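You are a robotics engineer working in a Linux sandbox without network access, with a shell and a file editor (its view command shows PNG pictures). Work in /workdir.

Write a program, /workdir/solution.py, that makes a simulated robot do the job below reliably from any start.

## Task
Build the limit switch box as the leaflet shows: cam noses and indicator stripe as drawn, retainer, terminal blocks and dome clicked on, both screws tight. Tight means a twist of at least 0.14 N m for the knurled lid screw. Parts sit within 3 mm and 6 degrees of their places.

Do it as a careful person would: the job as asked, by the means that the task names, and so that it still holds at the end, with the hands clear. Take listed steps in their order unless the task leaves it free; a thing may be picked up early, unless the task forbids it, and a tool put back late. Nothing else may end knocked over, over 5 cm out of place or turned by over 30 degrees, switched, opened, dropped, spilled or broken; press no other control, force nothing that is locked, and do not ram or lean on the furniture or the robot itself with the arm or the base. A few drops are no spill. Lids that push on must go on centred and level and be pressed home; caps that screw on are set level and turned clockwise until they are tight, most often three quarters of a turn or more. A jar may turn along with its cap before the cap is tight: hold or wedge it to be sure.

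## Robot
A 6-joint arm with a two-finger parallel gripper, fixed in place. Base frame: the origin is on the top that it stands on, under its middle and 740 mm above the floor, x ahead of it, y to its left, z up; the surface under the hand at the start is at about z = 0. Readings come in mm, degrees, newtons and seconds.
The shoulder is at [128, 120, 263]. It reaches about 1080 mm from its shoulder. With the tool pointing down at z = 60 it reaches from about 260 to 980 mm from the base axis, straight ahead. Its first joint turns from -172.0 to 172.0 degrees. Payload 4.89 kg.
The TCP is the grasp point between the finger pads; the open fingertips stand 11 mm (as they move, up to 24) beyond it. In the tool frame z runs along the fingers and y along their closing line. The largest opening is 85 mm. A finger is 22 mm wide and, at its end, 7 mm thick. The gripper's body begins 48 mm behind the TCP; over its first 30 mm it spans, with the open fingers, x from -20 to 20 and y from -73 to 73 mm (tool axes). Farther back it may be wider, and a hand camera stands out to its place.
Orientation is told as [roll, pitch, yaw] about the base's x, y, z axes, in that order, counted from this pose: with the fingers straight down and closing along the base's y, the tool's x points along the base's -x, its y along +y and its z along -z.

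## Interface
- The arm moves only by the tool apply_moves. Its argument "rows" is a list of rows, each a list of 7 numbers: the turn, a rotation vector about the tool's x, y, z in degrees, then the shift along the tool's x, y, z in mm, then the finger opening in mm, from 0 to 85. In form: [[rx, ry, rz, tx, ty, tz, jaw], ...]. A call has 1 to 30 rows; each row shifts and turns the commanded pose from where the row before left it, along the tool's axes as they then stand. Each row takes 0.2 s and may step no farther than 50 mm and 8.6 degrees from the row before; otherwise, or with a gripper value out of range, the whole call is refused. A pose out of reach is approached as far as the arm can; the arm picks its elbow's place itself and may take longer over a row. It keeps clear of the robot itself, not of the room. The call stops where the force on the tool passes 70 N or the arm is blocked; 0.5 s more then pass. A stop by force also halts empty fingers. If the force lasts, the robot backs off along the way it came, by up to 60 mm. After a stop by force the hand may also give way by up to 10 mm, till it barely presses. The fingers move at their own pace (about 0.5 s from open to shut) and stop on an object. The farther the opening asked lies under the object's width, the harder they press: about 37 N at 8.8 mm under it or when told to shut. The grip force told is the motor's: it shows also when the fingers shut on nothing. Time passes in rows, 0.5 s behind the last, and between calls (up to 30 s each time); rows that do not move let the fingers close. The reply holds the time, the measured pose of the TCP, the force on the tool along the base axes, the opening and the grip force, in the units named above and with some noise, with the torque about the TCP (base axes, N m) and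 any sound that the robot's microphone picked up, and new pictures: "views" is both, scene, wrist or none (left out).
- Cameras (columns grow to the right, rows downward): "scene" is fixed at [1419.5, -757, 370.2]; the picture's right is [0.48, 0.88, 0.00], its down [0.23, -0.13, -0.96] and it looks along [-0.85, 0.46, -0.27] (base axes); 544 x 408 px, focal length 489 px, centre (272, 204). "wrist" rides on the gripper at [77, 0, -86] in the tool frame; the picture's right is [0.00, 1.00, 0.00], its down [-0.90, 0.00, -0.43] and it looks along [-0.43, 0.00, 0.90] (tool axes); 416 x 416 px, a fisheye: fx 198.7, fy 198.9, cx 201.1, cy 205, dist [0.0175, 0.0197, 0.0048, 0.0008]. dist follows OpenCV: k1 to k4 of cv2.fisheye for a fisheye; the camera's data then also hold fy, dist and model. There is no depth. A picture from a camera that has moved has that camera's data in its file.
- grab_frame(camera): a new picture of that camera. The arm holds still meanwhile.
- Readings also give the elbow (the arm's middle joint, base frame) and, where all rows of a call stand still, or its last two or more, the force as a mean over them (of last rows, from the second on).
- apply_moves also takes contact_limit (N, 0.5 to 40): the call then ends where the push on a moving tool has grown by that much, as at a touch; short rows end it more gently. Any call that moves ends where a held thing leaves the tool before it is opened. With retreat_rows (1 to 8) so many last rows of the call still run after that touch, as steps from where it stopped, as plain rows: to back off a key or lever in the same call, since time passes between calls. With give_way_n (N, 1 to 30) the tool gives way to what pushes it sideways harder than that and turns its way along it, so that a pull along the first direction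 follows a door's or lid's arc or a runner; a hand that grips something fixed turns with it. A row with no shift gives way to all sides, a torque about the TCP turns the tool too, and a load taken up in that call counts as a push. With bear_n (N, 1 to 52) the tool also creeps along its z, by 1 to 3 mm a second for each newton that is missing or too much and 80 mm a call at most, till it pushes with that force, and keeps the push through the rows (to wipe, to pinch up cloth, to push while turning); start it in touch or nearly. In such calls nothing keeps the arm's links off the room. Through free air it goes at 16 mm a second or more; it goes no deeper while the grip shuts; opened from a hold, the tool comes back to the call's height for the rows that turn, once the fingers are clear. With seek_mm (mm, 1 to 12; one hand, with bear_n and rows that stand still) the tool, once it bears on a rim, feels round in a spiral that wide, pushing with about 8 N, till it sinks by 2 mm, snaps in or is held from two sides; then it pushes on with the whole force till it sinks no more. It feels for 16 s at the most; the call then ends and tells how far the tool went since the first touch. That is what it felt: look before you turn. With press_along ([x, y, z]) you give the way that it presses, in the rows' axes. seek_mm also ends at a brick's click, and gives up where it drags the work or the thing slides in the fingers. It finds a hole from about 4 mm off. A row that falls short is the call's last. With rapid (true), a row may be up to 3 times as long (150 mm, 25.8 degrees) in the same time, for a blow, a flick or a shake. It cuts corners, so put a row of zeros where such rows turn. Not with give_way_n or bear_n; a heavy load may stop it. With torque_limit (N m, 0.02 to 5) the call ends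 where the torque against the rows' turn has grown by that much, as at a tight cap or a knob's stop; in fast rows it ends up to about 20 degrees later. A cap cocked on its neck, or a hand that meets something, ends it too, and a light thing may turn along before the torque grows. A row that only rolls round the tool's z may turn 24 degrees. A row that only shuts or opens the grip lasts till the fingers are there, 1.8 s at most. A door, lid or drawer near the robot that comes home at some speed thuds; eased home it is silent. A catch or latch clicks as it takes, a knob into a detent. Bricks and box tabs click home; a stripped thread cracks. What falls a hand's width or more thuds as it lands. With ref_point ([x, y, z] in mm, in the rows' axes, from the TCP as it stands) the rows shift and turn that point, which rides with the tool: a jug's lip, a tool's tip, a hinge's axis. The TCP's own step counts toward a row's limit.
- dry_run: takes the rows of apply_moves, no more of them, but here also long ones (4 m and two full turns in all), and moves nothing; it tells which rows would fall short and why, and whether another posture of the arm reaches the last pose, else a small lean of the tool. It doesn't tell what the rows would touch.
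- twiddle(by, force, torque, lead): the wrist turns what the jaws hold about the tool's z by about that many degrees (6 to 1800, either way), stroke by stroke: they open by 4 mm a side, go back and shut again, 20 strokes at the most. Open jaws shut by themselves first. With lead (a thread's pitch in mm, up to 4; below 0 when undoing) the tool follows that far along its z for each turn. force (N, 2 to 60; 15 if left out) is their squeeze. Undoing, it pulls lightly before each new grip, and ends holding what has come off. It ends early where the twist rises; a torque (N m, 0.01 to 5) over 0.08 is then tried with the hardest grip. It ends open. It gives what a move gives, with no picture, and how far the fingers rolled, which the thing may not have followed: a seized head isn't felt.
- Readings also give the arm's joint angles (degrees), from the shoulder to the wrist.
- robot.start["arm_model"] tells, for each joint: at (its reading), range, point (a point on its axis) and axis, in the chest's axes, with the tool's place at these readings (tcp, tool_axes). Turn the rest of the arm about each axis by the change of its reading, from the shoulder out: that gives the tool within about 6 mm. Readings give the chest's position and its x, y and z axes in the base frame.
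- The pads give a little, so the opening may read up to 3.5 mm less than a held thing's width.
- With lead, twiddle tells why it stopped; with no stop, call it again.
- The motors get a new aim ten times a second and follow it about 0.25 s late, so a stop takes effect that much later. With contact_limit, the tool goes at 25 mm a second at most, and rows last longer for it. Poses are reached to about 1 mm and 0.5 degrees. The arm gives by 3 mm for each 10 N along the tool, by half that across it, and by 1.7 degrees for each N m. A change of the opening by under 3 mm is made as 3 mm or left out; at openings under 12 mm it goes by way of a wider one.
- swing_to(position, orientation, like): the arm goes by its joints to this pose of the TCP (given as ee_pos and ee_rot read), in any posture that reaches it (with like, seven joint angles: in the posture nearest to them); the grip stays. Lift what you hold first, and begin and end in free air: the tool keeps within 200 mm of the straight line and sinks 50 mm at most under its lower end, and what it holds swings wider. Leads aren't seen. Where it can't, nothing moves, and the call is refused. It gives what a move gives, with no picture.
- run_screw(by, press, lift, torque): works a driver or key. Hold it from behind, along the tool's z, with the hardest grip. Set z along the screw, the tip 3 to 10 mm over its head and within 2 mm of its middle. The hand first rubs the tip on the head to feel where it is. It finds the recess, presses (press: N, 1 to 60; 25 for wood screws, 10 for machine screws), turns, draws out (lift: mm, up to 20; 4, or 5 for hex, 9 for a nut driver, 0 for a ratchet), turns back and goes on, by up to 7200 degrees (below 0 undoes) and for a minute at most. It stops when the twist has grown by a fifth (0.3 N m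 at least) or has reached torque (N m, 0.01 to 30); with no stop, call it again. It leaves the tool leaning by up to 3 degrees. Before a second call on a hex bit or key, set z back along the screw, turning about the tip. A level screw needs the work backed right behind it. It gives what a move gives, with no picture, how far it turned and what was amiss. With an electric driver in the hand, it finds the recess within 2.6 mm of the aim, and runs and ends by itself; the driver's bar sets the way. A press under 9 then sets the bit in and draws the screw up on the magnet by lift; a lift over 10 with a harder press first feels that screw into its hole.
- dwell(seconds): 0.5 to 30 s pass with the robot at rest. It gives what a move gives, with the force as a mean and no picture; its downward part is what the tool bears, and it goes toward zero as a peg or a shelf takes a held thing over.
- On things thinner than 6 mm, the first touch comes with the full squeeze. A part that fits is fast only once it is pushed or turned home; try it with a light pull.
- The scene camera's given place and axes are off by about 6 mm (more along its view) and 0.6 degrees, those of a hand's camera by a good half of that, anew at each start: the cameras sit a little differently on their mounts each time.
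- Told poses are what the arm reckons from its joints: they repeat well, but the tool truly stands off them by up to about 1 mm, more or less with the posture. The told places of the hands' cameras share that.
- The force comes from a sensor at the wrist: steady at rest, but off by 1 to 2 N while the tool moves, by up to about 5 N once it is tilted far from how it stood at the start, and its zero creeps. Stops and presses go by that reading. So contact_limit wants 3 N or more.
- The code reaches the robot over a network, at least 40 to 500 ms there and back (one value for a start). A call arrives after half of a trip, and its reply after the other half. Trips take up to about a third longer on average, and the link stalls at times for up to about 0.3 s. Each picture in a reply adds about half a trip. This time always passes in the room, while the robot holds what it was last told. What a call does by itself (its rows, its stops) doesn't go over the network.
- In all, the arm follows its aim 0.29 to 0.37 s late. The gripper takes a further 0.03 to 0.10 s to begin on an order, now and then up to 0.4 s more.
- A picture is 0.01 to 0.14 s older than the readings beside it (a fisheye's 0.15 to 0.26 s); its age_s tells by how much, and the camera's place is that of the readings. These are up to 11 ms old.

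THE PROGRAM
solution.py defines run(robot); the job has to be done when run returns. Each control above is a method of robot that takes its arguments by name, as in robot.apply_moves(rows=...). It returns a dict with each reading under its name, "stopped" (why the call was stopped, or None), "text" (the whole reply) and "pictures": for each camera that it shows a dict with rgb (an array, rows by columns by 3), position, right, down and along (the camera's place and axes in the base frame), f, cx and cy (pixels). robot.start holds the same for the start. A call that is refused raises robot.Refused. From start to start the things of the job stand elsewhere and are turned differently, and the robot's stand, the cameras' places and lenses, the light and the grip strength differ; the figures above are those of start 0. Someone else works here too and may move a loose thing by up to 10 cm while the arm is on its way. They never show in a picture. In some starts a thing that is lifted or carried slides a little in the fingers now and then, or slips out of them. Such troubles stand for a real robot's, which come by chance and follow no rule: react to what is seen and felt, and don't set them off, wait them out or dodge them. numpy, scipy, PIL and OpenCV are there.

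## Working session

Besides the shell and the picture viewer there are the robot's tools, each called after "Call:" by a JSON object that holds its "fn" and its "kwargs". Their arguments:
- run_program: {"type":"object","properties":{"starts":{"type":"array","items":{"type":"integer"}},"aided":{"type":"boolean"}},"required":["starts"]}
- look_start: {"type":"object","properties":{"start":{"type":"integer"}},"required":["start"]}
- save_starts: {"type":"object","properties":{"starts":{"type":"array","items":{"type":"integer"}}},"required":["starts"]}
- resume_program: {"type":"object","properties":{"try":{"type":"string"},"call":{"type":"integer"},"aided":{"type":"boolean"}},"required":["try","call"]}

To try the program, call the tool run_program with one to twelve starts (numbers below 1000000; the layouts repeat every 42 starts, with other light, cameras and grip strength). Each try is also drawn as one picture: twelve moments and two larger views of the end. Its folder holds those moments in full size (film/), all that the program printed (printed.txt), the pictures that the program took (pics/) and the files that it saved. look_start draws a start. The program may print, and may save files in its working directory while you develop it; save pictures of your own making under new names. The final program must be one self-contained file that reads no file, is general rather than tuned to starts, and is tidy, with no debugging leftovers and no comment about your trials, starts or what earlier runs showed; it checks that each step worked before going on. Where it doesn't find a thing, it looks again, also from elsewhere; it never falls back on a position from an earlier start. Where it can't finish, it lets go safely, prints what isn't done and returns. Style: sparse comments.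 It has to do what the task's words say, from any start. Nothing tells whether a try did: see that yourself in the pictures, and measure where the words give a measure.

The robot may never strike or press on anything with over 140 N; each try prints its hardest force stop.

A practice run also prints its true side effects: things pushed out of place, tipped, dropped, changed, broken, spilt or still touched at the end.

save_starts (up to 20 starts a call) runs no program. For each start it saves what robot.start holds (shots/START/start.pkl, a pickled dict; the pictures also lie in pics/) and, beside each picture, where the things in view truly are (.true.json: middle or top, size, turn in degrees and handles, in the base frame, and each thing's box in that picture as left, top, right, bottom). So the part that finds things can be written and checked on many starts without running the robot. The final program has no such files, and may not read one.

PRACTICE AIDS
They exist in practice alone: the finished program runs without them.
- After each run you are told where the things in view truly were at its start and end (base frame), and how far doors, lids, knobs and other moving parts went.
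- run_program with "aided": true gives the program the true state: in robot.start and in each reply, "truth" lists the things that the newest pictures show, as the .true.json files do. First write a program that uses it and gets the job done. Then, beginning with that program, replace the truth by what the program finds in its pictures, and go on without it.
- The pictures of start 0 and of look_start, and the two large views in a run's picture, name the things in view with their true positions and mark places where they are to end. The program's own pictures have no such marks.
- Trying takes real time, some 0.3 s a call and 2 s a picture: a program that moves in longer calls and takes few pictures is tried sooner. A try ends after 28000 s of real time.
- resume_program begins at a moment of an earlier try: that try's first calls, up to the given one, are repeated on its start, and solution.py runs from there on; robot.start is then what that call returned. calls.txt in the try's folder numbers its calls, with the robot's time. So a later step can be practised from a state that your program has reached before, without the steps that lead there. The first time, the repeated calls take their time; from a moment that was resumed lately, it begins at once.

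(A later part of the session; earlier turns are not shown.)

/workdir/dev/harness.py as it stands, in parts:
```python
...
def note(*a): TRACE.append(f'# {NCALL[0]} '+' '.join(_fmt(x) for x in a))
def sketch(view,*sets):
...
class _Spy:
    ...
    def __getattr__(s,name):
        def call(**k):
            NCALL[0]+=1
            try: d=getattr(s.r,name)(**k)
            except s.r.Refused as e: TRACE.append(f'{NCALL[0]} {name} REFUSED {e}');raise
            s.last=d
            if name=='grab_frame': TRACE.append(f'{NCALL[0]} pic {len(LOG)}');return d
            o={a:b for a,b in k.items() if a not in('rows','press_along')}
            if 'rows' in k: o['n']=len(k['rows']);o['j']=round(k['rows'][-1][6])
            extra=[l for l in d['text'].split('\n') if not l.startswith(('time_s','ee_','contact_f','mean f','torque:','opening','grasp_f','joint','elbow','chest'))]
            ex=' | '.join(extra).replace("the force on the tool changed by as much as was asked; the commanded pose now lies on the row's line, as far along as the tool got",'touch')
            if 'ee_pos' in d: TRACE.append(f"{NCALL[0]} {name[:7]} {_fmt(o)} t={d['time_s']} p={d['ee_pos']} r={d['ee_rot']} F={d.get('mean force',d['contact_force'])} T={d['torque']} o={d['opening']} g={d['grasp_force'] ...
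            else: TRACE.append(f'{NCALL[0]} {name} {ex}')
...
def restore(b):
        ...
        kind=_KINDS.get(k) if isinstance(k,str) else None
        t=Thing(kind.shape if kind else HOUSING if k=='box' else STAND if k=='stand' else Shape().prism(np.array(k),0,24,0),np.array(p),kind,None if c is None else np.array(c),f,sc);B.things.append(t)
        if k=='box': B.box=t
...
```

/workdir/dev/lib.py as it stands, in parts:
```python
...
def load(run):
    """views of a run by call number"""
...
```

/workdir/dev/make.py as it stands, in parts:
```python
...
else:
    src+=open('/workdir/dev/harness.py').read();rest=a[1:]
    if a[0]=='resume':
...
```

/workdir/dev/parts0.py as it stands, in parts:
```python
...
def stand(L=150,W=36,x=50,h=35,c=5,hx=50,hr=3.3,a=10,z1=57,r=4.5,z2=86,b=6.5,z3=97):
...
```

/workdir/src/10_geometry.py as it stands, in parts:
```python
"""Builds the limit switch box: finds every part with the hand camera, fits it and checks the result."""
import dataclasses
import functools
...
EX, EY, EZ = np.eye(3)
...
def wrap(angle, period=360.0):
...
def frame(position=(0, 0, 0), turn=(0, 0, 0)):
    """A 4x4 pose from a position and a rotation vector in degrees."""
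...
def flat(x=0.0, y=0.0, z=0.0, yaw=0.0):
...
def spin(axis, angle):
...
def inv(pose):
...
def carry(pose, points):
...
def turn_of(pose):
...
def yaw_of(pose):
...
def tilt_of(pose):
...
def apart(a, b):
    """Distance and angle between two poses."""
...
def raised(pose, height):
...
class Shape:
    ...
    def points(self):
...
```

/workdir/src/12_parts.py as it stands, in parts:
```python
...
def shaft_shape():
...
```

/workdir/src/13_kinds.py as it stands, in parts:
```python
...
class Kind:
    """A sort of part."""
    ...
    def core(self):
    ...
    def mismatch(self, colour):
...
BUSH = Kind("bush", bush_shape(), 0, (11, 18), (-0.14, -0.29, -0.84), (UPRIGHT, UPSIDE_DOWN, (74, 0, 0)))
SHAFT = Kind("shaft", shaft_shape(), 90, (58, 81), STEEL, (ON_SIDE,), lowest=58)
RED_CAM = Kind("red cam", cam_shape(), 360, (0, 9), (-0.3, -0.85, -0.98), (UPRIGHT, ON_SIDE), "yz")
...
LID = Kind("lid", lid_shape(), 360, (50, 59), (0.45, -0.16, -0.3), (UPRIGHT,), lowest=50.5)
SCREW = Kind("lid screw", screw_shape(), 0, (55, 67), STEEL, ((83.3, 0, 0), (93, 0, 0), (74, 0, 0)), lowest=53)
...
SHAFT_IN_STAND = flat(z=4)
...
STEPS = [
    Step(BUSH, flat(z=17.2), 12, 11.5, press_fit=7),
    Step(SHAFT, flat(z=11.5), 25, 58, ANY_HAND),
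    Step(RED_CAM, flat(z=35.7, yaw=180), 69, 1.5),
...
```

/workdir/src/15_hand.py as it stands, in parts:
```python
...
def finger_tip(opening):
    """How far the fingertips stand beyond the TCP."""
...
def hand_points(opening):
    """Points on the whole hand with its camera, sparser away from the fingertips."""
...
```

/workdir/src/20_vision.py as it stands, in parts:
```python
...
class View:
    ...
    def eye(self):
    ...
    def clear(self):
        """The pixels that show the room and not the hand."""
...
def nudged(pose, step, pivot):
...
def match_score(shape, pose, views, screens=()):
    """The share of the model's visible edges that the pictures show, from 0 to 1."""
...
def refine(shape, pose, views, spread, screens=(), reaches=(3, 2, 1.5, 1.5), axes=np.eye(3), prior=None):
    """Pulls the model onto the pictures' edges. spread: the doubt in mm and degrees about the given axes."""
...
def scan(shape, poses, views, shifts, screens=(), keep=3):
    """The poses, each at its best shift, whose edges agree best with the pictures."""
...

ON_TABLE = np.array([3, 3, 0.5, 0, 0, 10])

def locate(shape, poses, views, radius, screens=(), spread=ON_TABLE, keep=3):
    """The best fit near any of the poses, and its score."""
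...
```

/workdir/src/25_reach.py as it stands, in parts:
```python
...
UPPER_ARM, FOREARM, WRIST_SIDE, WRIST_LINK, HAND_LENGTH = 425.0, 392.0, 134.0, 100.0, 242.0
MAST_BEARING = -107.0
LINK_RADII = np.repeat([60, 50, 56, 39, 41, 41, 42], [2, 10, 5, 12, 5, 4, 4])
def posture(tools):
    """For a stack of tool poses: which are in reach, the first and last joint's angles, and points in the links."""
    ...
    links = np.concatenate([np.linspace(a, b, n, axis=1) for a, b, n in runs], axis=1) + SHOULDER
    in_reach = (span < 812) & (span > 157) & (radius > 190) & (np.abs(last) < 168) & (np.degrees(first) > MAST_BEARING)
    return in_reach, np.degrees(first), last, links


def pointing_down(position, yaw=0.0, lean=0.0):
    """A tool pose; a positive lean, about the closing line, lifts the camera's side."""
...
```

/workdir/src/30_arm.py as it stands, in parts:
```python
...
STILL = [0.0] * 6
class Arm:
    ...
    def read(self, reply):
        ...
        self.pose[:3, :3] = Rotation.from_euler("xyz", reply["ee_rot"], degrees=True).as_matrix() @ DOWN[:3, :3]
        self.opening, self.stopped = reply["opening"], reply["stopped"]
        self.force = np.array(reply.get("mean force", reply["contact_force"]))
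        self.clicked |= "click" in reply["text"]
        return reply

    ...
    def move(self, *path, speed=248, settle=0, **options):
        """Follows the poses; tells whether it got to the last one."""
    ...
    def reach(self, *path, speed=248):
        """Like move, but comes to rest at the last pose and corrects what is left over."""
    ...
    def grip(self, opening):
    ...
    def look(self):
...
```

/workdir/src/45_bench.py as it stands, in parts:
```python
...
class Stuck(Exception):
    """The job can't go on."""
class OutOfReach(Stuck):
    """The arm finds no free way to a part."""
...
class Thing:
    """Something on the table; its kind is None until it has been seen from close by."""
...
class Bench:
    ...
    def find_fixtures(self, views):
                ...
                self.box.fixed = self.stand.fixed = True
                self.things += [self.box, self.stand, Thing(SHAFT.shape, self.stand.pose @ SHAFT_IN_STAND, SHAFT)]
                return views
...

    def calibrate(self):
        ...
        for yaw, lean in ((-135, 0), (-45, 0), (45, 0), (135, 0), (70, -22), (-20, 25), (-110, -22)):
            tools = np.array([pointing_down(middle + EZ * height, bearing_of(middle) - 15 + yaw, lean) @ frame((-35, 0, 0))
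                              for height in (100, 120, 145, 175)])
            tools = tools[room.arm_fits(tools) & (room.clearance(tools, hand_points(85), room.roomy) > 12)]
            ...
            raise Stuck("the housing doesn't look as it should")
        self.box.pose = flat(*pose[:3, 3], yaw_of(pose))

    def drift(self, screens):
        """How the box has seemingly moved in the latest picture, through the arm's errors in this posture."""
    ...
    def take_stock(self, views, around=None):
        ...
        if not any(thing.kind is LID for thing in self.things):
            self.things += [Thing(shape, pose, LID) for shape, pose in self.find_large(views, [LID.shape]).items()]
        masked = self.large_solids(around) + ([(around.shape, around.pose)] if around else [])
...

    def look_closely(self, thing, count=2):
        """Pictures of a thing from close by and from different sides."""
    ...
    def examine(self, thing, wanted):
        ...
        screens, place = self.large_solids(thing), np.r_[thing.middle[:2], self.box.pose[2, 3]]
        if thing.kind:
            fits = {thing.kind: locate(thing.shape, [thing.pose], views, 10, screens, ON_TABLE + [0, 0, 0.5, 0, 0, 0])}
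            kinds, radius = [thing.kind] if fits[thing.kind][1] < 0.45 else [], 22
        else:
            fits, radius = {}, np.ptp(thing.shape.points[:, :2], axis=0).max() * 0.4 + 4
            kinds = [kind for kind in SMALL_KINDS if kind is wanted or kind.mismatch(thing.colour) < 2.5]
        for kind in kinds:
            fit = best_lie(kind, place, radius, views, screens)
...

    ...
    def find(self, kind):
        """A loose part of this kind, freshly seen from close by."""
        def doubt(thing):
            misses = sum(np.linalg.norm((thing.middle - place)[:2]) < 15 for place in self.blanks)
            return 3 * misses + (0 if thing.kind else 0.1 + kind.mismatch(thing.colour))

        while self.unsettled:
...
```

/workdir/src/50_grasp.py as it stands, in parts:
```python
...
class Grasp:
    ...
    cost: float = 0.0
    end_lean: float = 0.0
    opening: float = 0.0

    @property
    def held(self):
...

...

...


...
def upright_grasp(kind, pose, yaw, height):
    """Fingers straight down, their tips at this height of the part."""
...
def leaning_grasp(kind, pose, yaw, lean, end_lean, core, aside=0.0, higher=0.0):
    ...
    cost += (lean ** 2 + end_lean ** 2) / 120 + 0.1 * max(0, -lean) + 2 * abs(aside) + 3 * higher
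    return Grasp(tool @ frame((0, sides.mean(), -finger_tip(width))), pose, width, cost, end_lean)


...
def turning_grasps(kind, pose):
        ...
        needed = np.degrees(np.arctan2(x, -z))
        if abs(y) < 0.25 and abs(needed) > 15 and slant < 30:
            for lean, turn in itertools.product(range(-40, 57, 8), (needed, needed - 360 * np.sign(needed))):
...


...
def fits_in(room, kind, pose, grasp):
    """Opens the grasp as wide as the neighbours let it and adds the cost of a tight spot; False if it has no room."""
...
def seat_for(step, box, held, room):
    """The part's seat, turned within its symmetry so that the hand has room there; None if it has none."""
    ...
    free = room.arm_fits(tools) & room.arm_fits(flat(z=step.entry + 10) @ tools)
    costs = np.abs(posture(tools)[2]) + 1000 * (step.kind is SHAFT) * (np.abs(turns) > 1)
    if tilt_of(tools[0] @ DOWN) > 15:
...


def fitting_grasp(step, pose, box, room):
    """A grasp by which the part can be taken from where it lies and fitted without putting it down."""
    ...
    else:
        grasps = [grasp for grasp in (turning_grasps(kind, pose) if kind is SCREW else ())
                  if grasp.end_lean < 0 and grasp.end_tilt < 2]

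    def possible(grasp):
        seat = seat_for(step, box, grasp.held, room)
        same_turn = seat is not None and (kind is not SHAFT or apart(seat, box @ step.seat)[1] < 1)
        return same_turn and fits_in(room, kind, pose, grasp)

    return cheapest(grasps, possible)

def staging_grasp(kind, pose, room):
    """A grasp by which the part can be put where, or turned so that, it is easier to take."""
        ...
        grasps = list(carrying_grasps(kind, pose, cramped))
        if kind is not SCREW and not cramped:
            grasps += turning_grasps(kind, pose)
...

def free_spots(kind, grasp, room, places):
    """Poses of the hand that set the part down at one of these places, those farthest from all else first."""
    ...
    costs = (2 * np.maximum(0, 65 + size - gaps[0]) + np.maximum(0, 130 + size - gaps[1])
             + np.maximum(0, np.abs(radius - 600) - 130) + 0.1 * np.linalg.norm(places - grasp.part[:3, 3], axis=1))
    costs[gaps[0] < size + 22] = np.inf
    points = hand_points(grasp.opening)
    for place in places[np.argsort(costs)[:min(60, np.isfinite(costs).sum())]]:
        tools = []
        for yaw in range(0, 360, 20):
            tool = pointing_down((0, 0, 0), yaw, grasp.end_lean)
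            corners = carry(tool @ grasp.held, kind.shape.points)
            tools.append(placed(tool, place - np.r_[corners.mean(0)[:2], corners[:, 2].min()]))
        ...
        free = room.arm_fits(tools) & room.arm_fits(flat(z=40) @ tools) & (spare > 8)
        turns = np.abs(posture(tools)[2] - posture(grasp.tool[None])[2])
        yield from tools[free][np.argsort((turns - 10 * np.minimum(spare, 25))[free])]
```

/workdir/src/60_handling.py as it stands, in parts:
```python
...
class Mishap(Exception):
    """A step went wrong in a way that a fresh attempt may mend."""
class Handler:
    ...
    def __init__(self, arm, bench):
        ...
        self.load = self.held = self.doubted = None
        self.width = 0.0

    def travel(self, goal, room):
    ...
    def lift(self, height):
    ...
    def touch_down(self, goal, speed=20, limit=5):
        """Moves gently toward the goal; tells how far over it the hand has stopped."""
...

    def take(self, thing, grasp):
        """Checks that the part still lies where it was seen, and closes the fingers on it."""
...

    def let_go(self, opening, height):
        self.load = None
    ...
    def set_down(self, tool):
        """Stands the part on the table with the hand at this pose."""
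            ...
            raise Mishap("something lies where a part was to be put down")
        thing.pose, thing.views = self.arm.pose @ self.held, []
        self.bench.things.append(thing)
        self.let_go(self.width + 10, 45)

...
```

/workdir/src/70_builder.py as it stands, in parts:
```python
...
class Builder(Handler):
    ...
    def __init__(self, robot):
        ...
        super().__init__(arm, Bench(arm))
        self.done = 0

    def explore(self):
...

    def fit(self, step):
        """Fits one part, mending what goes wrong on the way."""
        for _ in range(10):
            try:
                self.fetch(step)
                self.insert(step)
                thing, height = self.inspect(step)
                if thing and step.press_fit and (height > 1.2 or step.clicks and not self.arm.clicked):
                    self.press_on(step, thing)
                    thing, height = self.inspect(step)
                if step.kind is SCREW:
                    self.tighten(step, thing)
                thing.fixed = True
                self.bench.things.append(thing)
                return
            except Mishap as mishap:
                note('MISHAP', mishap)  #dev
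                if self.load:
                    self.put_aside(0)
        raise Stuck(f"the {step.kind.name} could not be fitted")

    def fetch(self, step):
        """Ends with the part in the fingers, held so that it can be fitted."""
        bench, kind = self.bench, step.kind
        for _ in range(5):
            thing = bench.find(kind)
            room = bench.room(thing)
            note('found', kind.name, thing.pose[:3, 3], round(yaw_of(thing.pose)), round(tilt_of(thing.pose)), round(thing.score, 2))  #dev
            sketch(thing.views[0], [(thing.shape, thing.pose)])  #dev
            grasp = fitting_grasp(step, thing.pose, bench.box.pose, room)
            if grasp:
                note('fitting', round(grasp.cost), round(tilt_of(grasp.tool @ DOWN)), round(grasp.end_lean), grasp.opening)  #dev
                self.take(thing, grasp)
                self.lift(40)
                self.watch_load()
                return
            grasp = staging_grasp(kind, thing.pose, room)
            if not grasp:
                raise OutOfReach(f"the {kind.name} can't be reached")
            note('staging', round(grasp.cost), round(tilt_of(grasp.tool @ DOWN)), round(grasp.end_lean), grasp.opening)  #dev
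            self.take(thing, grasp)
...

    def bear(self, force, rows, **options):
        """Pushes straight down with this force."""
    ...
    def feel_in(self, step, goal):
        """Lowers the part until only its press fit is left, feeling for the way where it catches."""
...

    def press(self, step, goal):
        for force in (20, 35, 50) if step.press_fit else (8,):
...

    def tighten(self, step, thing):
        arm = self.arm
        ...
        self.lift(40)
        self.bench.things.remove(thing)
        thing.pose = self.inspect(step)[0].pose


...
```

```bash
cd /workdir; python3 - <<'E'
def sub(p,*pairs):
    s=open(p).read()
    for a,b in zip(pairs[::2],pairs[1::2]):
        assert s.count(a)==1,(p,a,s.count(a));s=s.replace(a,b)
    open(p,'w').write(s)
open('/workdir/dev/sub.py','w').write('''def sub(p,*pairs):
    p='/workdir/src/'+p;s=open(p).read()
    for a,b in zip(pairs[::2],pairs[1::2]):
        assert s.count(a)==1,(p,a,s.count(a));s=s.replace(a,b)
    open(p,'w').write(s)
def between(p,a,b,new):
    p='/workdir/src/'+p;s=open(p).read();i=s.index(a);j=s.index(b,i) if b else len(s);open(p,'w').write(s[:i]+new+s[j:])
''')
exec(open('/workdir/dev/sub.py').read())
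sub('25_reach.py','MAST_BEARING = -107.0','MAST, MAST_BEARING = np.array([-67.0, -170.0]), -107.0',
'''    in_reach = (span < 812) & (span > 157) & (radius > 190) & (np.abs(last) < 168) & (np.degrees(first) > MAST_BEARING)
''','''    in_reach = (span < 812) & (span > 157) & (radius > 190) & (np.abs(last) < 168)
    in_reach &= (np.linalg.norm(links[..., :2] - MAST, axis=2) > LINK_RADII + 48).all(1)
    in_reach &= np.degrees(first) > MAST_BEARING
''')
sub('30_arm.py','''self.opening, self.stopped = reply["opening"], reply["stopped"]''','''self.opening, self.stopped = reply["opening"], reply["stopped"] or "out of reach" in reply["text"]''',
'"click" in reply["text"]','any(sound in reply["text"].partition("heard:")[2] for sound in ("snap", "click"))')
sub('13_kinds.py','flat(z=17.2), 12, 11.5, press_fit=7','flat(z=18), 12, 11.5, press_fit=8','flat(z=11.5), 25','flat(z=12), 25','z=35.7','z=36','z=44.7','z=45','z=53.7','z=54',
'Kind("shaft", shaft_shape(), 90','Kind("shaft", shaft_shape(), 180')
sub('50_grasp.py','''    end_lean: float = 0.0
    opening''','''    lean: float = 0.0
    end_lean: float = 0.0
    opening''','pose, width, cost, end_lean)','pose, width, cost, lean, end_lean)','slant < 30','slant < 20',
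''' + 1000 * (step.kind is SHAFT) * (np.abs(turns) > 1)''','',
'if kind is SCREW else ())','if kind in (SCREW, SHAFT) else ())','if kind is not SCREW and not cramped','if kind not in (SCREW, SHAFT) and not cramped',
'''        seat = seat_for(step, box, grasp.held, room)
        same_turn = seat is not None and (kind is not SHAFT or apart(seat, box @ step.seat)[1] < 1)
        return same_turn and fits_in(room, kind, pose, grasp)
''','''        return seat_for(step, box, grasp.held, room) is not None and fits_in(room, kind, pose, grasp)
''','def free_spots(kind, grasp, room, places):','def free_spots(kind, hand, held, lean, opening, room, places):',
'places - grasp.part[:3, 3]','places - hand[:3, 3]','points = hand_points(grasp.opening)\n    for place','points = hand_points(opening)\n    for place',
'''yaw, grasp.end_lean)
            corners = carry(tool @ grasp.held,''','''yaw, lean)
            corners = carry(tool @ held,''','posture(grasp.tool[None])[2])','posture(hand[None])[2])')
sub('45_bench.py','''        if thing.kind:
            fits = {thing.kind: locate(thing.shape, [thing.pose], views, 10, screens, ON_TABLE + [0, 0, 0.5, 0, 0, 0])}
            kinds, radius = [thing.kind] if fits[thing.kind][1] < 0.45 else [], 22
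''','''        if thing.kind:
            fits = {thing.kind: locate(thing.shape, [thing.pose], views, 10, screens, NEAR_TABLE)} if thing.score else {}
            kinds, radius = [] if fits and fits[thing.kind][1] > 0.42 else [thing.kind], 22
''','''            return 3 * misses + (0 if thing.kind else 0.1 + kind.mismatch(thing.colour))
''','''            if thing.kind:
                return 3 * misses
            length = max(cv2.minAreaRect(thing.shape.points[:, :2].astype(np.float32))[1])
            hidden = carry(inv(self.leaflet), thing.middle)[1] > 90
            oversize = abs(length - 6 - np.ptp(kind.shape.points, axis=0).max())
            return 0.1 + kind.mismatch(thing.colour) + oversize / 15 + 3 * (misses + hidden)
''','''self.things += [self.box, self.stand, Thing(SHAFT.shape, self.stand.pose @ SHAFT_IN_STAND, SHAFT)]''',
'''shaft = Thing(SHAFT.shape, self.stand.pose @ SHAFT_IN_STAND, SHAFT, score=0.5)
                self.things += [self.box, self.stand, shaft]''','Thing(shape, pose, LID) for','Thing(shape, pose, LID, score=0.5) for')
sub('20_vision.py','ON_TABLE = np.array([3, 3, 0.5, 0, 0, 10])','ON_TABLE, NEAR_TABLE = np.array([3, 3, 0.5, 0, 0, 10]), np.array([3, 3, 1, 0, 0, 10])')
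between('60_handling.py','    def take(','    def let_go','''    def confirm(self, thing):
        """From over the part: the motion that takes its known pose to where it truly lies."""
        view, screens = self.bench.look(), self.bench.screens(thing)
        seen, score = locate(thing.shape, [thing.pose], [view], 5, screens)
        note('pre', round(score, 2), round(thing.score, 2), seen[:3, 3] - thing.pose[:3, 3])  #dev
        if score > 0.5 * thing.score and apart(seen, thing.pose)[0] < 2.5:
            seen = refine(thing.shape, thing.pose, [view, *thing.views], NEAR_TABLE, screens)
            turns = thing.kind.period or tilt_of(seen) > 10
            return seen @ inv(thing.pose) if turns else frame(seen[:3, 3] - thing.pose[:3, 3])
        if self.doubted is not None and apart(self.doubted, thing.pose)[0] < 1.5:
            return np.eye(4)
        self.doubted = thing.pose
        sketch(view, [(thing.shape, thing.pose)])  #dev
        raise Mishap(f"the {thing.kind.name} is not where it was")

    def take(self, thing, grasp):
        """Closes the fingers on a part; tells whether it sits squarely between them."""
        arm, bench = self.arm, self.bench
        arm.jaw = float(grasp.opening)
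        self.travel(raised(grasp.tool, 40), bench.room())
        shift = self.confirm(thing)
        tool = shift @ grasp.tool
        tool[2, 3] = grasp.tool[2, 3] + np.clip(tool[2, 3] - grasp.tool[2, 3], -0.5, 1)
        arm.reach(raised(tool, 28))
        if not arm.move(tool, speed=25, contact_limit=6, settle=2) and arm.pose[2, 3] > tool[2, 3] + 1.5:
            self.lift(40)
            bench.unsettled.append(thing.middle)
            raise Mishap(f"the fingers met something beside the {thing.kind.name}")
        arm.grip(grasp.width - thing.kind.squeeze)
        note('closed', round(grasp.width, 1), arm.opening, arm.reply['grasp_force'])  #dev
        if not max(2, grasp.width - 5) < arm.opening < grasp.opening - 2:
            self.let_go(grasp.opening, 40)
            raise Mishap(f"the fingers did not close on the {thing.kind.name}")
        self.load, self.width, self.lean = thing, arm.opening, grasp.lean
        self.held = inv(arm.pose) @ shift @ grasp.part
        self.held[1, 3] = grasp.held[1, 3]
        bench.things.remove(thing)
        return arm.opening < grasp.width + 2

    def measure_load(self):
        """Just after closing, the part's height is known, so one picture tells its place in the fingers."""
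        view, shape = self.bench.look(), self.load.shape
        axes = view.tool @ spin(EY, self.lean)
        spread = np.array([0.6, 0.3, 0.1, 0.1, 0.1, 2])
        pose = refine(shape, view.tool @ self.held, [view], spread, self.bench.screens(self.load), axes=axes[:3, :3])
        change = inv(view.tool) @ pose  #dev
        note('held', round(match_score(shape, pose, [view]), 2), change[:3, 3] - self.held[:3, 3], turn_of(change @ inv(self.held)))  #dev
        sketch(view, [(shape, pose)])  #dev
        self.held = inv(view.tool) @ pose

    def has_slid(self):
        """Whether the part shows plainly better at another place in the fingers."""
        view, shape = self.bench.look(), self.load.shape
        axes, expected = view.tool[:3, :3], view.tool @ self.held
        pivot = carry(expected, self.load.kind.core.mean(0))
        angles = range(-24, 25, 3) if self.load.kind in (SCREW, LID) else (0,)
        guesses = [nudged(expected, np.r_[0, 0, 0, axes[:, 1] * angle], pivot) for angle in angles]
        guesses = scan(shape, guesses, [view], np.arange(-10, 10.1, 0.7)[:, None] * axes[:, 0])
        firm = refine(shape, expected, [view], np.array([0.15, 0.3, 0.05, 0.1, 0.1, 1]), reaches=(2, 1.5), axes=axes)
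        loose = [refine(shape, pose, [view], np.array([1, 0.3, 0.1, 0.1, 1, 2]), axes=axes) for pose in guesses]
        score, *scores = (match_score(shape, pose, [view]) for pose in (firm, *loose))
        best = loose[np.argmax(scores)]
        for tag, pose, value in (('firm', firm, score), ('loose', best, max(scores))):  #dev
            change = inv(view.tool) @ pose  #dev
            note(tag, round(value, 2), change[:3, 3] - self.held[:3, 3], turn_of(change @ inv(self.held)))  #dev
        sketch(view, [(shape, firm)], [(shape, best)])  #dev
        moved = np.linalg.norm(carry(best, shape.points) - carry(expected, shape.points), axis=1).max()
        if moved > 1.5 and max(scores) > score + 0.1:
            self.held = inv(view.tool) @ best
            return True
        self.held = inv(view.tool) @ firm
        return False

''')
between('60_handling.py','        thing.pose, thing.views =',None,'''        thing.pose, thing.score, thing.views = self.arm.pose @ self.held, 0.0, ()
        self.bench.things.append(thing)
        self.let_go(self.width + 10, 45)

    def put_aside(self, lean, suits=lambda pose: True):
        """Sets the part down at a free place, if possible in a pose that suits what comes next."""
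        kind, bench = self.load.kind, self.bench
        spots = free_spots(kind, self.arm.aim, self.held, lean, round(self.width) + 10, bench.room(), bench.places)
        tools = list(itertools.islice(spots, 60))
        for tool in itertools.chain((tool for tool in tools if suits(tool @ self.held)), tools):
            with contextlib.suppress(OutOfReach):
                return self.set_down(tool)
        raise Stuck(f"there is no free place for the {kind.name}")
''')
sub('60_handling.py','self.width = 0.0','self.width = self.lean = 0.0')
sub('10_geometry.py','import dataclasses','import contextlib\nimport dataclasses')
between('70_builder.py','    def fit(','    def bear(','''    def fit(self, step):
        """Fits one part, mending what goes wrong on the way."""
        thing, presses, self.slides = None, 0, 0
        for _ in range(12):
            self.at_seat = thing is not None
            try:
                if thing is None:
                    self.fetch(step)
                    self.insert(step)
                elif step.press_fit and presses < 2 and self.is_within(step, thing, step.press_fit + 1.5):
                    presses += 1
                    self.press_on(step)
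                else:
                    presses = 0
                    self.take_back(step, thing)
                    self.insert(step)
            except Mishap as mishap:
                note('MISHAP', mishap)  #dev
                self.recover(step)
            if thing in self.bench.things:
                self.bench.things.remove(thing)
            thing = self.inspect(step) if self.at_seat and not self.load else None
            if thing and self.is_home(step, thing, presses):
                if step.kind is SCREW:
                    self.tighten(step, thing)
                thing.fixed = True
                self.bench.unsettled.clear()
                return
        raise Stuck(f"the {step.kind.name} could not be fitted")

    def recover(self, step):
        if self.load and step.kind is not SHAFT:
            self.at_seat = False
            with contextlib.suppress(Mishap):
                self.put_aside(self.lean)

    def is_within(self, step, thing, height):
        """Whether the part stands straight on its seat, or no more than this over it."""
        offset = inv(self.bench.box.pose @ step.seat) @ thing.pose
        turned = abs(wrap(yaw_of(offset), step.kind.period)) if step.kind.period else 0
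        return np.hypot(*offset[:2, 3]) < 2.2 and offset[2, 3] < height and tilt_of(offset) < 5 and turned < 5

    def is_home(self, step, thing, presses):
        if step.clicks:
            return self.arm.clicked and self.is_within(step, thing, 2.5)
        return self.is_within(step, thing, 1.2 if step.press_fit else 2.0) and (presses or not step.press_fit)

    def fetch(self, step):
        """Ends with the part in the fingers, held so that it can be fitted."""
        bench, kind = self.bench, step.kind

        def suits(pose):
            return kind not in (SCREW, SHAFT) or fitting_grasp(step, pose, bench.box.pose, bench.room())

        for _ in range(6):
            if self.load:
                return
            thing = bench.find(kind)
            room = bench.room(thing)
            note('found', kind.name, thing.pose[:3, 3], round(yaw_of(thing.pose)), round(tilt_of(thing.pose)), round(thing.score, 2))  #dev
            sketch(thing.views[0], [(thing.shape, thing.pose)])  #dev
            fitting = fitting_grasp(step, thing.pose, bench.box.pose, room)
            grasp = fitting or staging_grasp(kind, thing.pose, room)
            if not grasp:
                raise OutOfReach(f"the {kind.name} can't be reached")
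            note('fitting' if fitting else 'staging', round(grasp.cost), round(grasp.lean), round(grasp.end_lean), grasp.opening)  #dev
            square = self.take(thing, grasp)
            if fitting and square:
                self.measure_load()
                return self.lift(40)
            self.lift(30)
            self.put_aside(grasp.end_lean if square else grasp.lean, suits)
        raise Stuck(f"the {kind.name} can't be brought into a pose in which it can be taken")

    def take_back(self, step, thing):
        """Lifts off a part that has stuck on its way."""
        yaws = yaw_of(thing.pose) - yaw_of(step.seat) + np.array(step.hands)
        grasps = [upright_grasp(step.kind, thing.pose, yaw, step.tips) for yaw in yaws]
        grasp = min(grasps, key=lambda grasp: abs(posture(grasp.tool[None])[2][0]))
        grasp.opening = round(grasp.width + 7)
        self.take(thing, grasp)
        self.measure_load()
        self.lift(max(10, step.entry + 10 - (inv(self.bench.box.pose @ step.seat) @ thing.pose)[2, 3]))

    def insert(self, step):
        arm, bench = self.arm, self.bench
        room = bench.room()
        seat = seat_for(step, bench.box.pose, self.held, room)
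        if seat is None:
            raise Mishap("the hand has no room at the seat")
        self.travel(raised(seat @ inv(self.held), step.entry + 8), room)
        self.at_seat = True
        if self.has_slid() and self.slides < 3 and step.kind is not SHAFT:
            self.slides += 1
            raise Mishap(f"the {step.kind.name} has slid in the fingers")
        goal = bench.drift([(self.load.shape, arm.pose @ self.held)]) @ seat @ inv(self.held)
        arm.reach(raised(goal, step.entry + 3))
        arm.clicked = False
        if not self.feel_in(step, goal):
            self.lift(step.entry + 10 - (arm.pose[2, 3] - goal[2, 3]))
            self.held = self.held @ flat(yaw=90 * (step.kind is SHAFT))
            raise Mishap(f"the {step.kind.name} does not go in")
        self.press([18 if step.press_fit else 8], goal)
        self.let_go(self.width + 6, step.entry + 25)

''')
between('70_builder.py','    def press(','    def tighten(','''    def press(self, forces, goal):
        for force in forces:
            self.bear(force, [STILL] * 8)
            note('press', force, round(self.arm.pose[2, 3] - goal[2, 3], 1), self.arm.clicked)  #dev
            if self.arm.clicked:
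                break
        self.bear(2, [STILL] * 5)

    def press_on(self, step):
        """Presses a part home with the closed fingertips."""
        seat = self.bench.box.pose @ step.seat
        top = carry(seat, EZ * step.kind.shape.points[:, 2].max()) + EZ * finger_tip(0)
        tools = np.array([pointing_down(top, yaw_of(self.bench.box.pose) + hand) for hand in step.hands])
        tool = tools[np.abs(posture(tools)[2]).argmin()]
        self.arm.jaw = 0.0
        self.travel(raised(tool, step.press_fit + 8), self.bench.room())
        self.touch_down(raised(tool, -3))
        self.press((18, 30, 42, 52), tool)
        self.lift(40)

    def inspect(self, step):
        """The part as it stands on or over its seat; None if it isn't there."""
        bench, shape = self.bench, step.kind.shape
        seat = bench.box.pose @ step.seat
        thing = Thing(shape, seat, step.kind)
        bench.things.append(thing)
        views, screens = bench.look_closely(thing), bench.screens(thing)
        guesses = [raised(seat, height) for height in np.arange(-3, step.entry + 3, 1.5)]
        spread = np.array([1, 1, 1, 1, 1, 3 * bool(step.kind.period)])
        thing.pose, thing.score = locate(shape, guesses, views, 5, screens, spread, keep=4)
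        thing.views = views
        note('inspect', step.kind.name, round(thing.score, 2), (inv(seat) @ thing.pose)[:3, 3], turn_of(inv(seat) @ thing.pose))  #dev
        for view in views: sketch(view, [(shape, thing.pose, screens)])  #dev
        if thing.score > 0.3:
            return thing
        bench.things.remove(thing)
        bench.unsettled.append(seat[:3, 3])
        return None

''')
sub('70_builder.py','        self.done = 0\n','        self.done = self.slides = 0\n        self.at_seat = False\n','''        self.bench.things.append(thing)
        pose = flat''','''        pose = flat''','''        self.bench.things.remove(thing)
        thing.pose = self.inspect(step)[0].pose
''','''        self.bench.things.remove(thing)
        self.inspect(step).fixed = True
''')
E
python3 - <<'E'
s=open('/workdir/dev/harness.py').read()
s=s.replace("np.array(c),f,sc);","np.array(c),f,sc or (0.5 if kind in (LID,SHAFT) else 0));")
s=s.replace("""'touch')
""","""'touch');ex=' | '.join(x for x in ex.split(' | ') if not x.startswith('stops so far'))
""")
open('/workdir/dev/harness.py','w').write(s)
E
cat > dev/tr.sh <<'E'
#!/bin/bash
# tr.sh RUN [from [to]] : notes and remarkable calls
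awk -v a=${2:-0} -v b=${3:-99999} '{n=($1=="#")?$2:$1} n>=a&&n<=b' /workdir/runs/$1/trace.txt | grep -E '^#|heard|out of reach|passed its|REFUSED|twiddle|left the|blocked|Error|line ' | cut -c1-${W:-200}
E
chmod +x dev/tr.sh; python3 dev/make.py resume 017_start9 0
```

```text
resume at call 41
```

```bash
cd /workdir && ls && ls src dev runs && wc -l src/*.py && cat dev/make.py dev/harness.py dev/tr.sh
```

```text
dev
pics
runs
shots
solution.py
src
start0
v
dev:
ba.py
base.py
devarm.py
e1.py
e2.py
e3.py
e4.py
e4a.py
e5.py
e6.py
harness.py
joint.py
leaf.py
leaflets.pkl
lib.py
make.py
measure.py
parts0.py
plate.py
plate2.py
sk.py
sub.py
t_leaf.py
t_map.py
t_plan.py
t_read.py
t_stock.py
tr.sh
truth.py
vis.py
world.py

runs:
002_start1
005_start0
006_start0
007_start6
008_start6
009_start6
010_start14
010_start16
011_start6
012_start6
013_start6
014_start6
015_start6
016_start13
016_start25
016_start3
016_start34
016_start41
016_start8
017_start9

src:
10_geometry.py
12_parts.py
13_kinds.py
15_hand.py
20_vision.py
25_reach.py
30_arm.py
40_find.py
45_bench.py
50_grasp.py
60_handling.py
70_builder.py
  194 src/10_geometry.py
  117 src/12_parts.py
   92 src/13_kinds.py
   46 src/15_hand.py
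  245 src/20_vision.py
  143 src/25_reach.py
   89 src/30_arm.py
  192 src/40_find.py
  286 src/45_bench.py
  208 src/50_grasp.py
  143 src/60_handling.py
  221 src/70_builder.py
 1976 total
"""make.py final | dev [stop] | resume RUN DONE [stop]"""
import sys,glob,pickle,re
src=''.join(open(f).read() for f in sorted(glob.glob('/workdir/src/*.py')))
a=sys.argv[1:]
if a[0]=='final':
    src=''.join(l for l in src.splitlines(True) if not l.rstrip().endswith('#dev'))
else:
    src+=open('/workdir/dev/harness.py').read();rest=a[1:]
    if a[0]=='resume':
        S=pickle.load(open(f'/workdir/runs/{a[1]}/log.pkl','rb'))['states'][int(a[2])];src+=f'STATE={S!r}\n';print('resume at call',S['call']);rest=a[3:]
    if rest: src+=f'STOP_AFTER[0]={rest[0]}\n'
compile(src,'solution.py','exec');open('/workdir/solution.py','w').write(src)


# ---- dev harness
import pickle,base64,time,traceback,zlib
np.set_printoptions(suppress=True,precision=1,linewidth=250)
TRACE=[];LOG=[];SKETCH=[];NCALL=[0];NOW=[0.0];STOP_AFTER=[99];STATES={}
def _fmt(x):
    if isinstance(x,dict): return '{'+', '.join(f'{k}:{_fmt(v)}' for k,v in x.items())+'}'
    if isinstance(x,tuple): return '('+' '.join(_fmt(v) for v in x)+')'
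    return str(x)
def note(*a): TRACE.append(f'# {NCALL[0]} '+' '.join(_fmt(x) for x in a))
def sketch(view,*sets):
    for items in sets:
        P=carry(items[0][1],items[0][0].middle);mm=1.0*np.ptp(items[0][0].points,axis=0).max()+6;n=240
        c=view.project(P[None])[0];s=n/(2*min(208,mm*200/np.linalg.norm(P-view.eye)));M=np.array([[s,0,n/2-s*c[0]],[0,s,n/2-s*c[1]]])
        im=cv2.warpAffine(view.rgb.astype(np.uint8),M,(n,n),flags=cv2.INTER_CUBIC)
        for it in items:
            for p in (view.contour(it[0],it[1],it[2] if len(it)>2 else ())[1]@M[:,:2].T+M[:,2])[::2]: cv2.circle(im,(int(p[0]*8),int(p[1]*8)),6,(255,0,255),-1,cv2.LINE_AA,3)
        SKETCH.append((NCALL[0],cv2.imencode('.jpg',im[...,::-1])[1].tobytes()))
class _Spy:
    def __init__(s,r): s.r=r;s.start=r.start;s.Refused=r.Refused;s.last=None
    def __getattr__(s,name):
        def call(**k):
            NCALL[0]+=1
            try: d=getattr(s.r,name)(**k)
            except s.r.Refused as e: TRACE.append(f'{NCALL[0]} {name} REFUSED {e}');raise
            s.last=d
            if name=='grab_frame': TRACE.append(f'{NCALL[0]} pic {len(LOG)}');return d
            o={a:b for a,b in k.items() if a not in('rows','press_along')}
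            if 'rows' in k: o['n']=len(k['rows']);o['j']=round(k['rows'][-1][6])
            extra=[l for l in d['text'].split('\n') if not l.startswith(('time_s','ee_','contact_f','mean f','torque:','opening','grasp_f','joint','elbow','chest'))]
            ex=' | '.join(extra).replace("the force on the tool changed by as much as was asked; the commanded pose now lies on the row's line, as far along as the tool got",'touch');ex=' | '.join(x for x in ex.split(' | ') if not x.startswith('stops so far'))
            if 'ee_pos' in d: TRACE.append(f"{NCALL[0]} {name[:7]} {_fmt(o)} t={d['time_s']} p={d['ee_pos']} r={d['ee_rot']} F={d.get('mean force',d['contact_force'])} T={d['torque']} o={d['opening']} g={d['grasp_force']} {ex}")
            else: TRACE.append(f'{NCALL[0]} {name} {ex}')
            return d
        return call
_look=Arm.look
def _logged(self):
    v=_look(self);d=self.robot.last;pic=dict(d['pictures']['wrist']);pic['rgb']=cv2.imencode('.png',pic['rgb'])[1].tobytes() if KEEP_PICS else None
    LOG.append(dict(tag=str(NCALL[0]),pic=pic,tool=v.tool.copy(),opening=self.opening,truth=d.get('truth'),mount=self.mount.copy()));return v
Arm.look=_logged
KEEP_PICS=False
_KINDS={k.name:k for k in (*SMALL_KINDS,LID)}
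def _state(b):
    B=b.bench;a=b.arm
    th=[('box' if t is B.box else 'stand' if t is B.stand else t.kind.name if t.kind else t.shape.corners[0][:len(t.shape.corners[0])//2,:2].tolist(),t.pose.tolist(),None if t.colour is None else list(map(float,t.colour)),t.fixed,float(t.score)) for t in B.things]
    return dict(call=NCALL[0],things=th,leaflet=B.leaflet.tolist(),tint=B.tint.tolist(),mount=a.mount.tolist(),offs=np.array(a.camera_offsets[-25:]).tolist(),aim=a.aim.tolist(),jaw=a.jaw,done=b.done,outline=hull(B.places[:,:2]).tolist(),home=getattr(b,'leaflet_home',B.leaflet).tolist())
class _Halt(BaseException): pass
def checkpoint(b):
    STATES[b.done]=_state(b);note('CHECKPOINT',b.done,'t',b.arm.reply['time_s'],'real',round(time.time()-NOW[0]),'cpu',round(time.process_time()))
    if b.done>=STOP_AFTER[0]: raise _Halt
def restore(b):
    if not STATE: return
    S=STATE;B=b.bench;a=b.arm;NCALL[0]=S['call'];b.done=S['done'];B.leaflet=np.array(S['leaflet']);B.tint=np.array(S['tint']);a.mount[:]=S['mount'];a.camera_offsets=list(np.array(S['offs']));a.aim=np.array(S['aim']);a.jaw=S['jaw'];b.leaflet_home=np.array(S['home'])
    for k,p,c,f,sc in S['things']:
        kind=_KINDS.get(k) if isinstance(k,str) else None
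        t=Thing(kind.shape if kind else HOUSING if k=='box' else STAND if k=='stand' else Shape().prism(np.array(k),0,24,0),np.array(p),kind,None if c is None else np.array(c),f,sc or (0.5 if kind in (LID,SHAFT) else 0));B.things.append(t)
        if k=='box': B.box=t
        if k=='stand': B.stand=t
    o=np.array(S['outline'],np.float32);P=places_within(B.box.pose,1100,700,15)*[1,1,0];B.places=P[[cv2.pointPolygonTest(o,p[:2].tolist(),True)>-1 for p in P]];B.look()
_run=run
def run(robot):
    NOW[0]=time.time()
    try: _run(_Spy(robot))
    except _Halt: pass
    except Exception: print(traceback.format_exc()[-1500:]);TRACE.append(traceback.format_exc())
    finally:
        open('trace.txt','w').write('\n'.join(TRACE)+'\n');pickle.dump(dict(log=LOG,sketch=SKETCH,states=STATES),open('log.pkl','wb'))
        print('calls',NCALL[0],'pics',len(LOG),'real',round(time.time()-NOW[0]),'cpu',round(time.process_time()),'done',max(STATES,default=None),'mishaps',sum('MISHAP' in l for l in TRACE))
STATE=None
#!/bin/bash
# tr.sh RUN [from [to]] : notes and remarkable calls
awk -v a=${2:-0} -v b=${3:-99999} '{n=($1=="#")?$2:$1} n>=a&&n<=b' /workdir/runs/$1/trace.txt | grep -E '^#|heard|out of reach|passed its|REFUSED|twiddle|left the|blocked|Error|line ' | cut -c1-${W:-200}
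```

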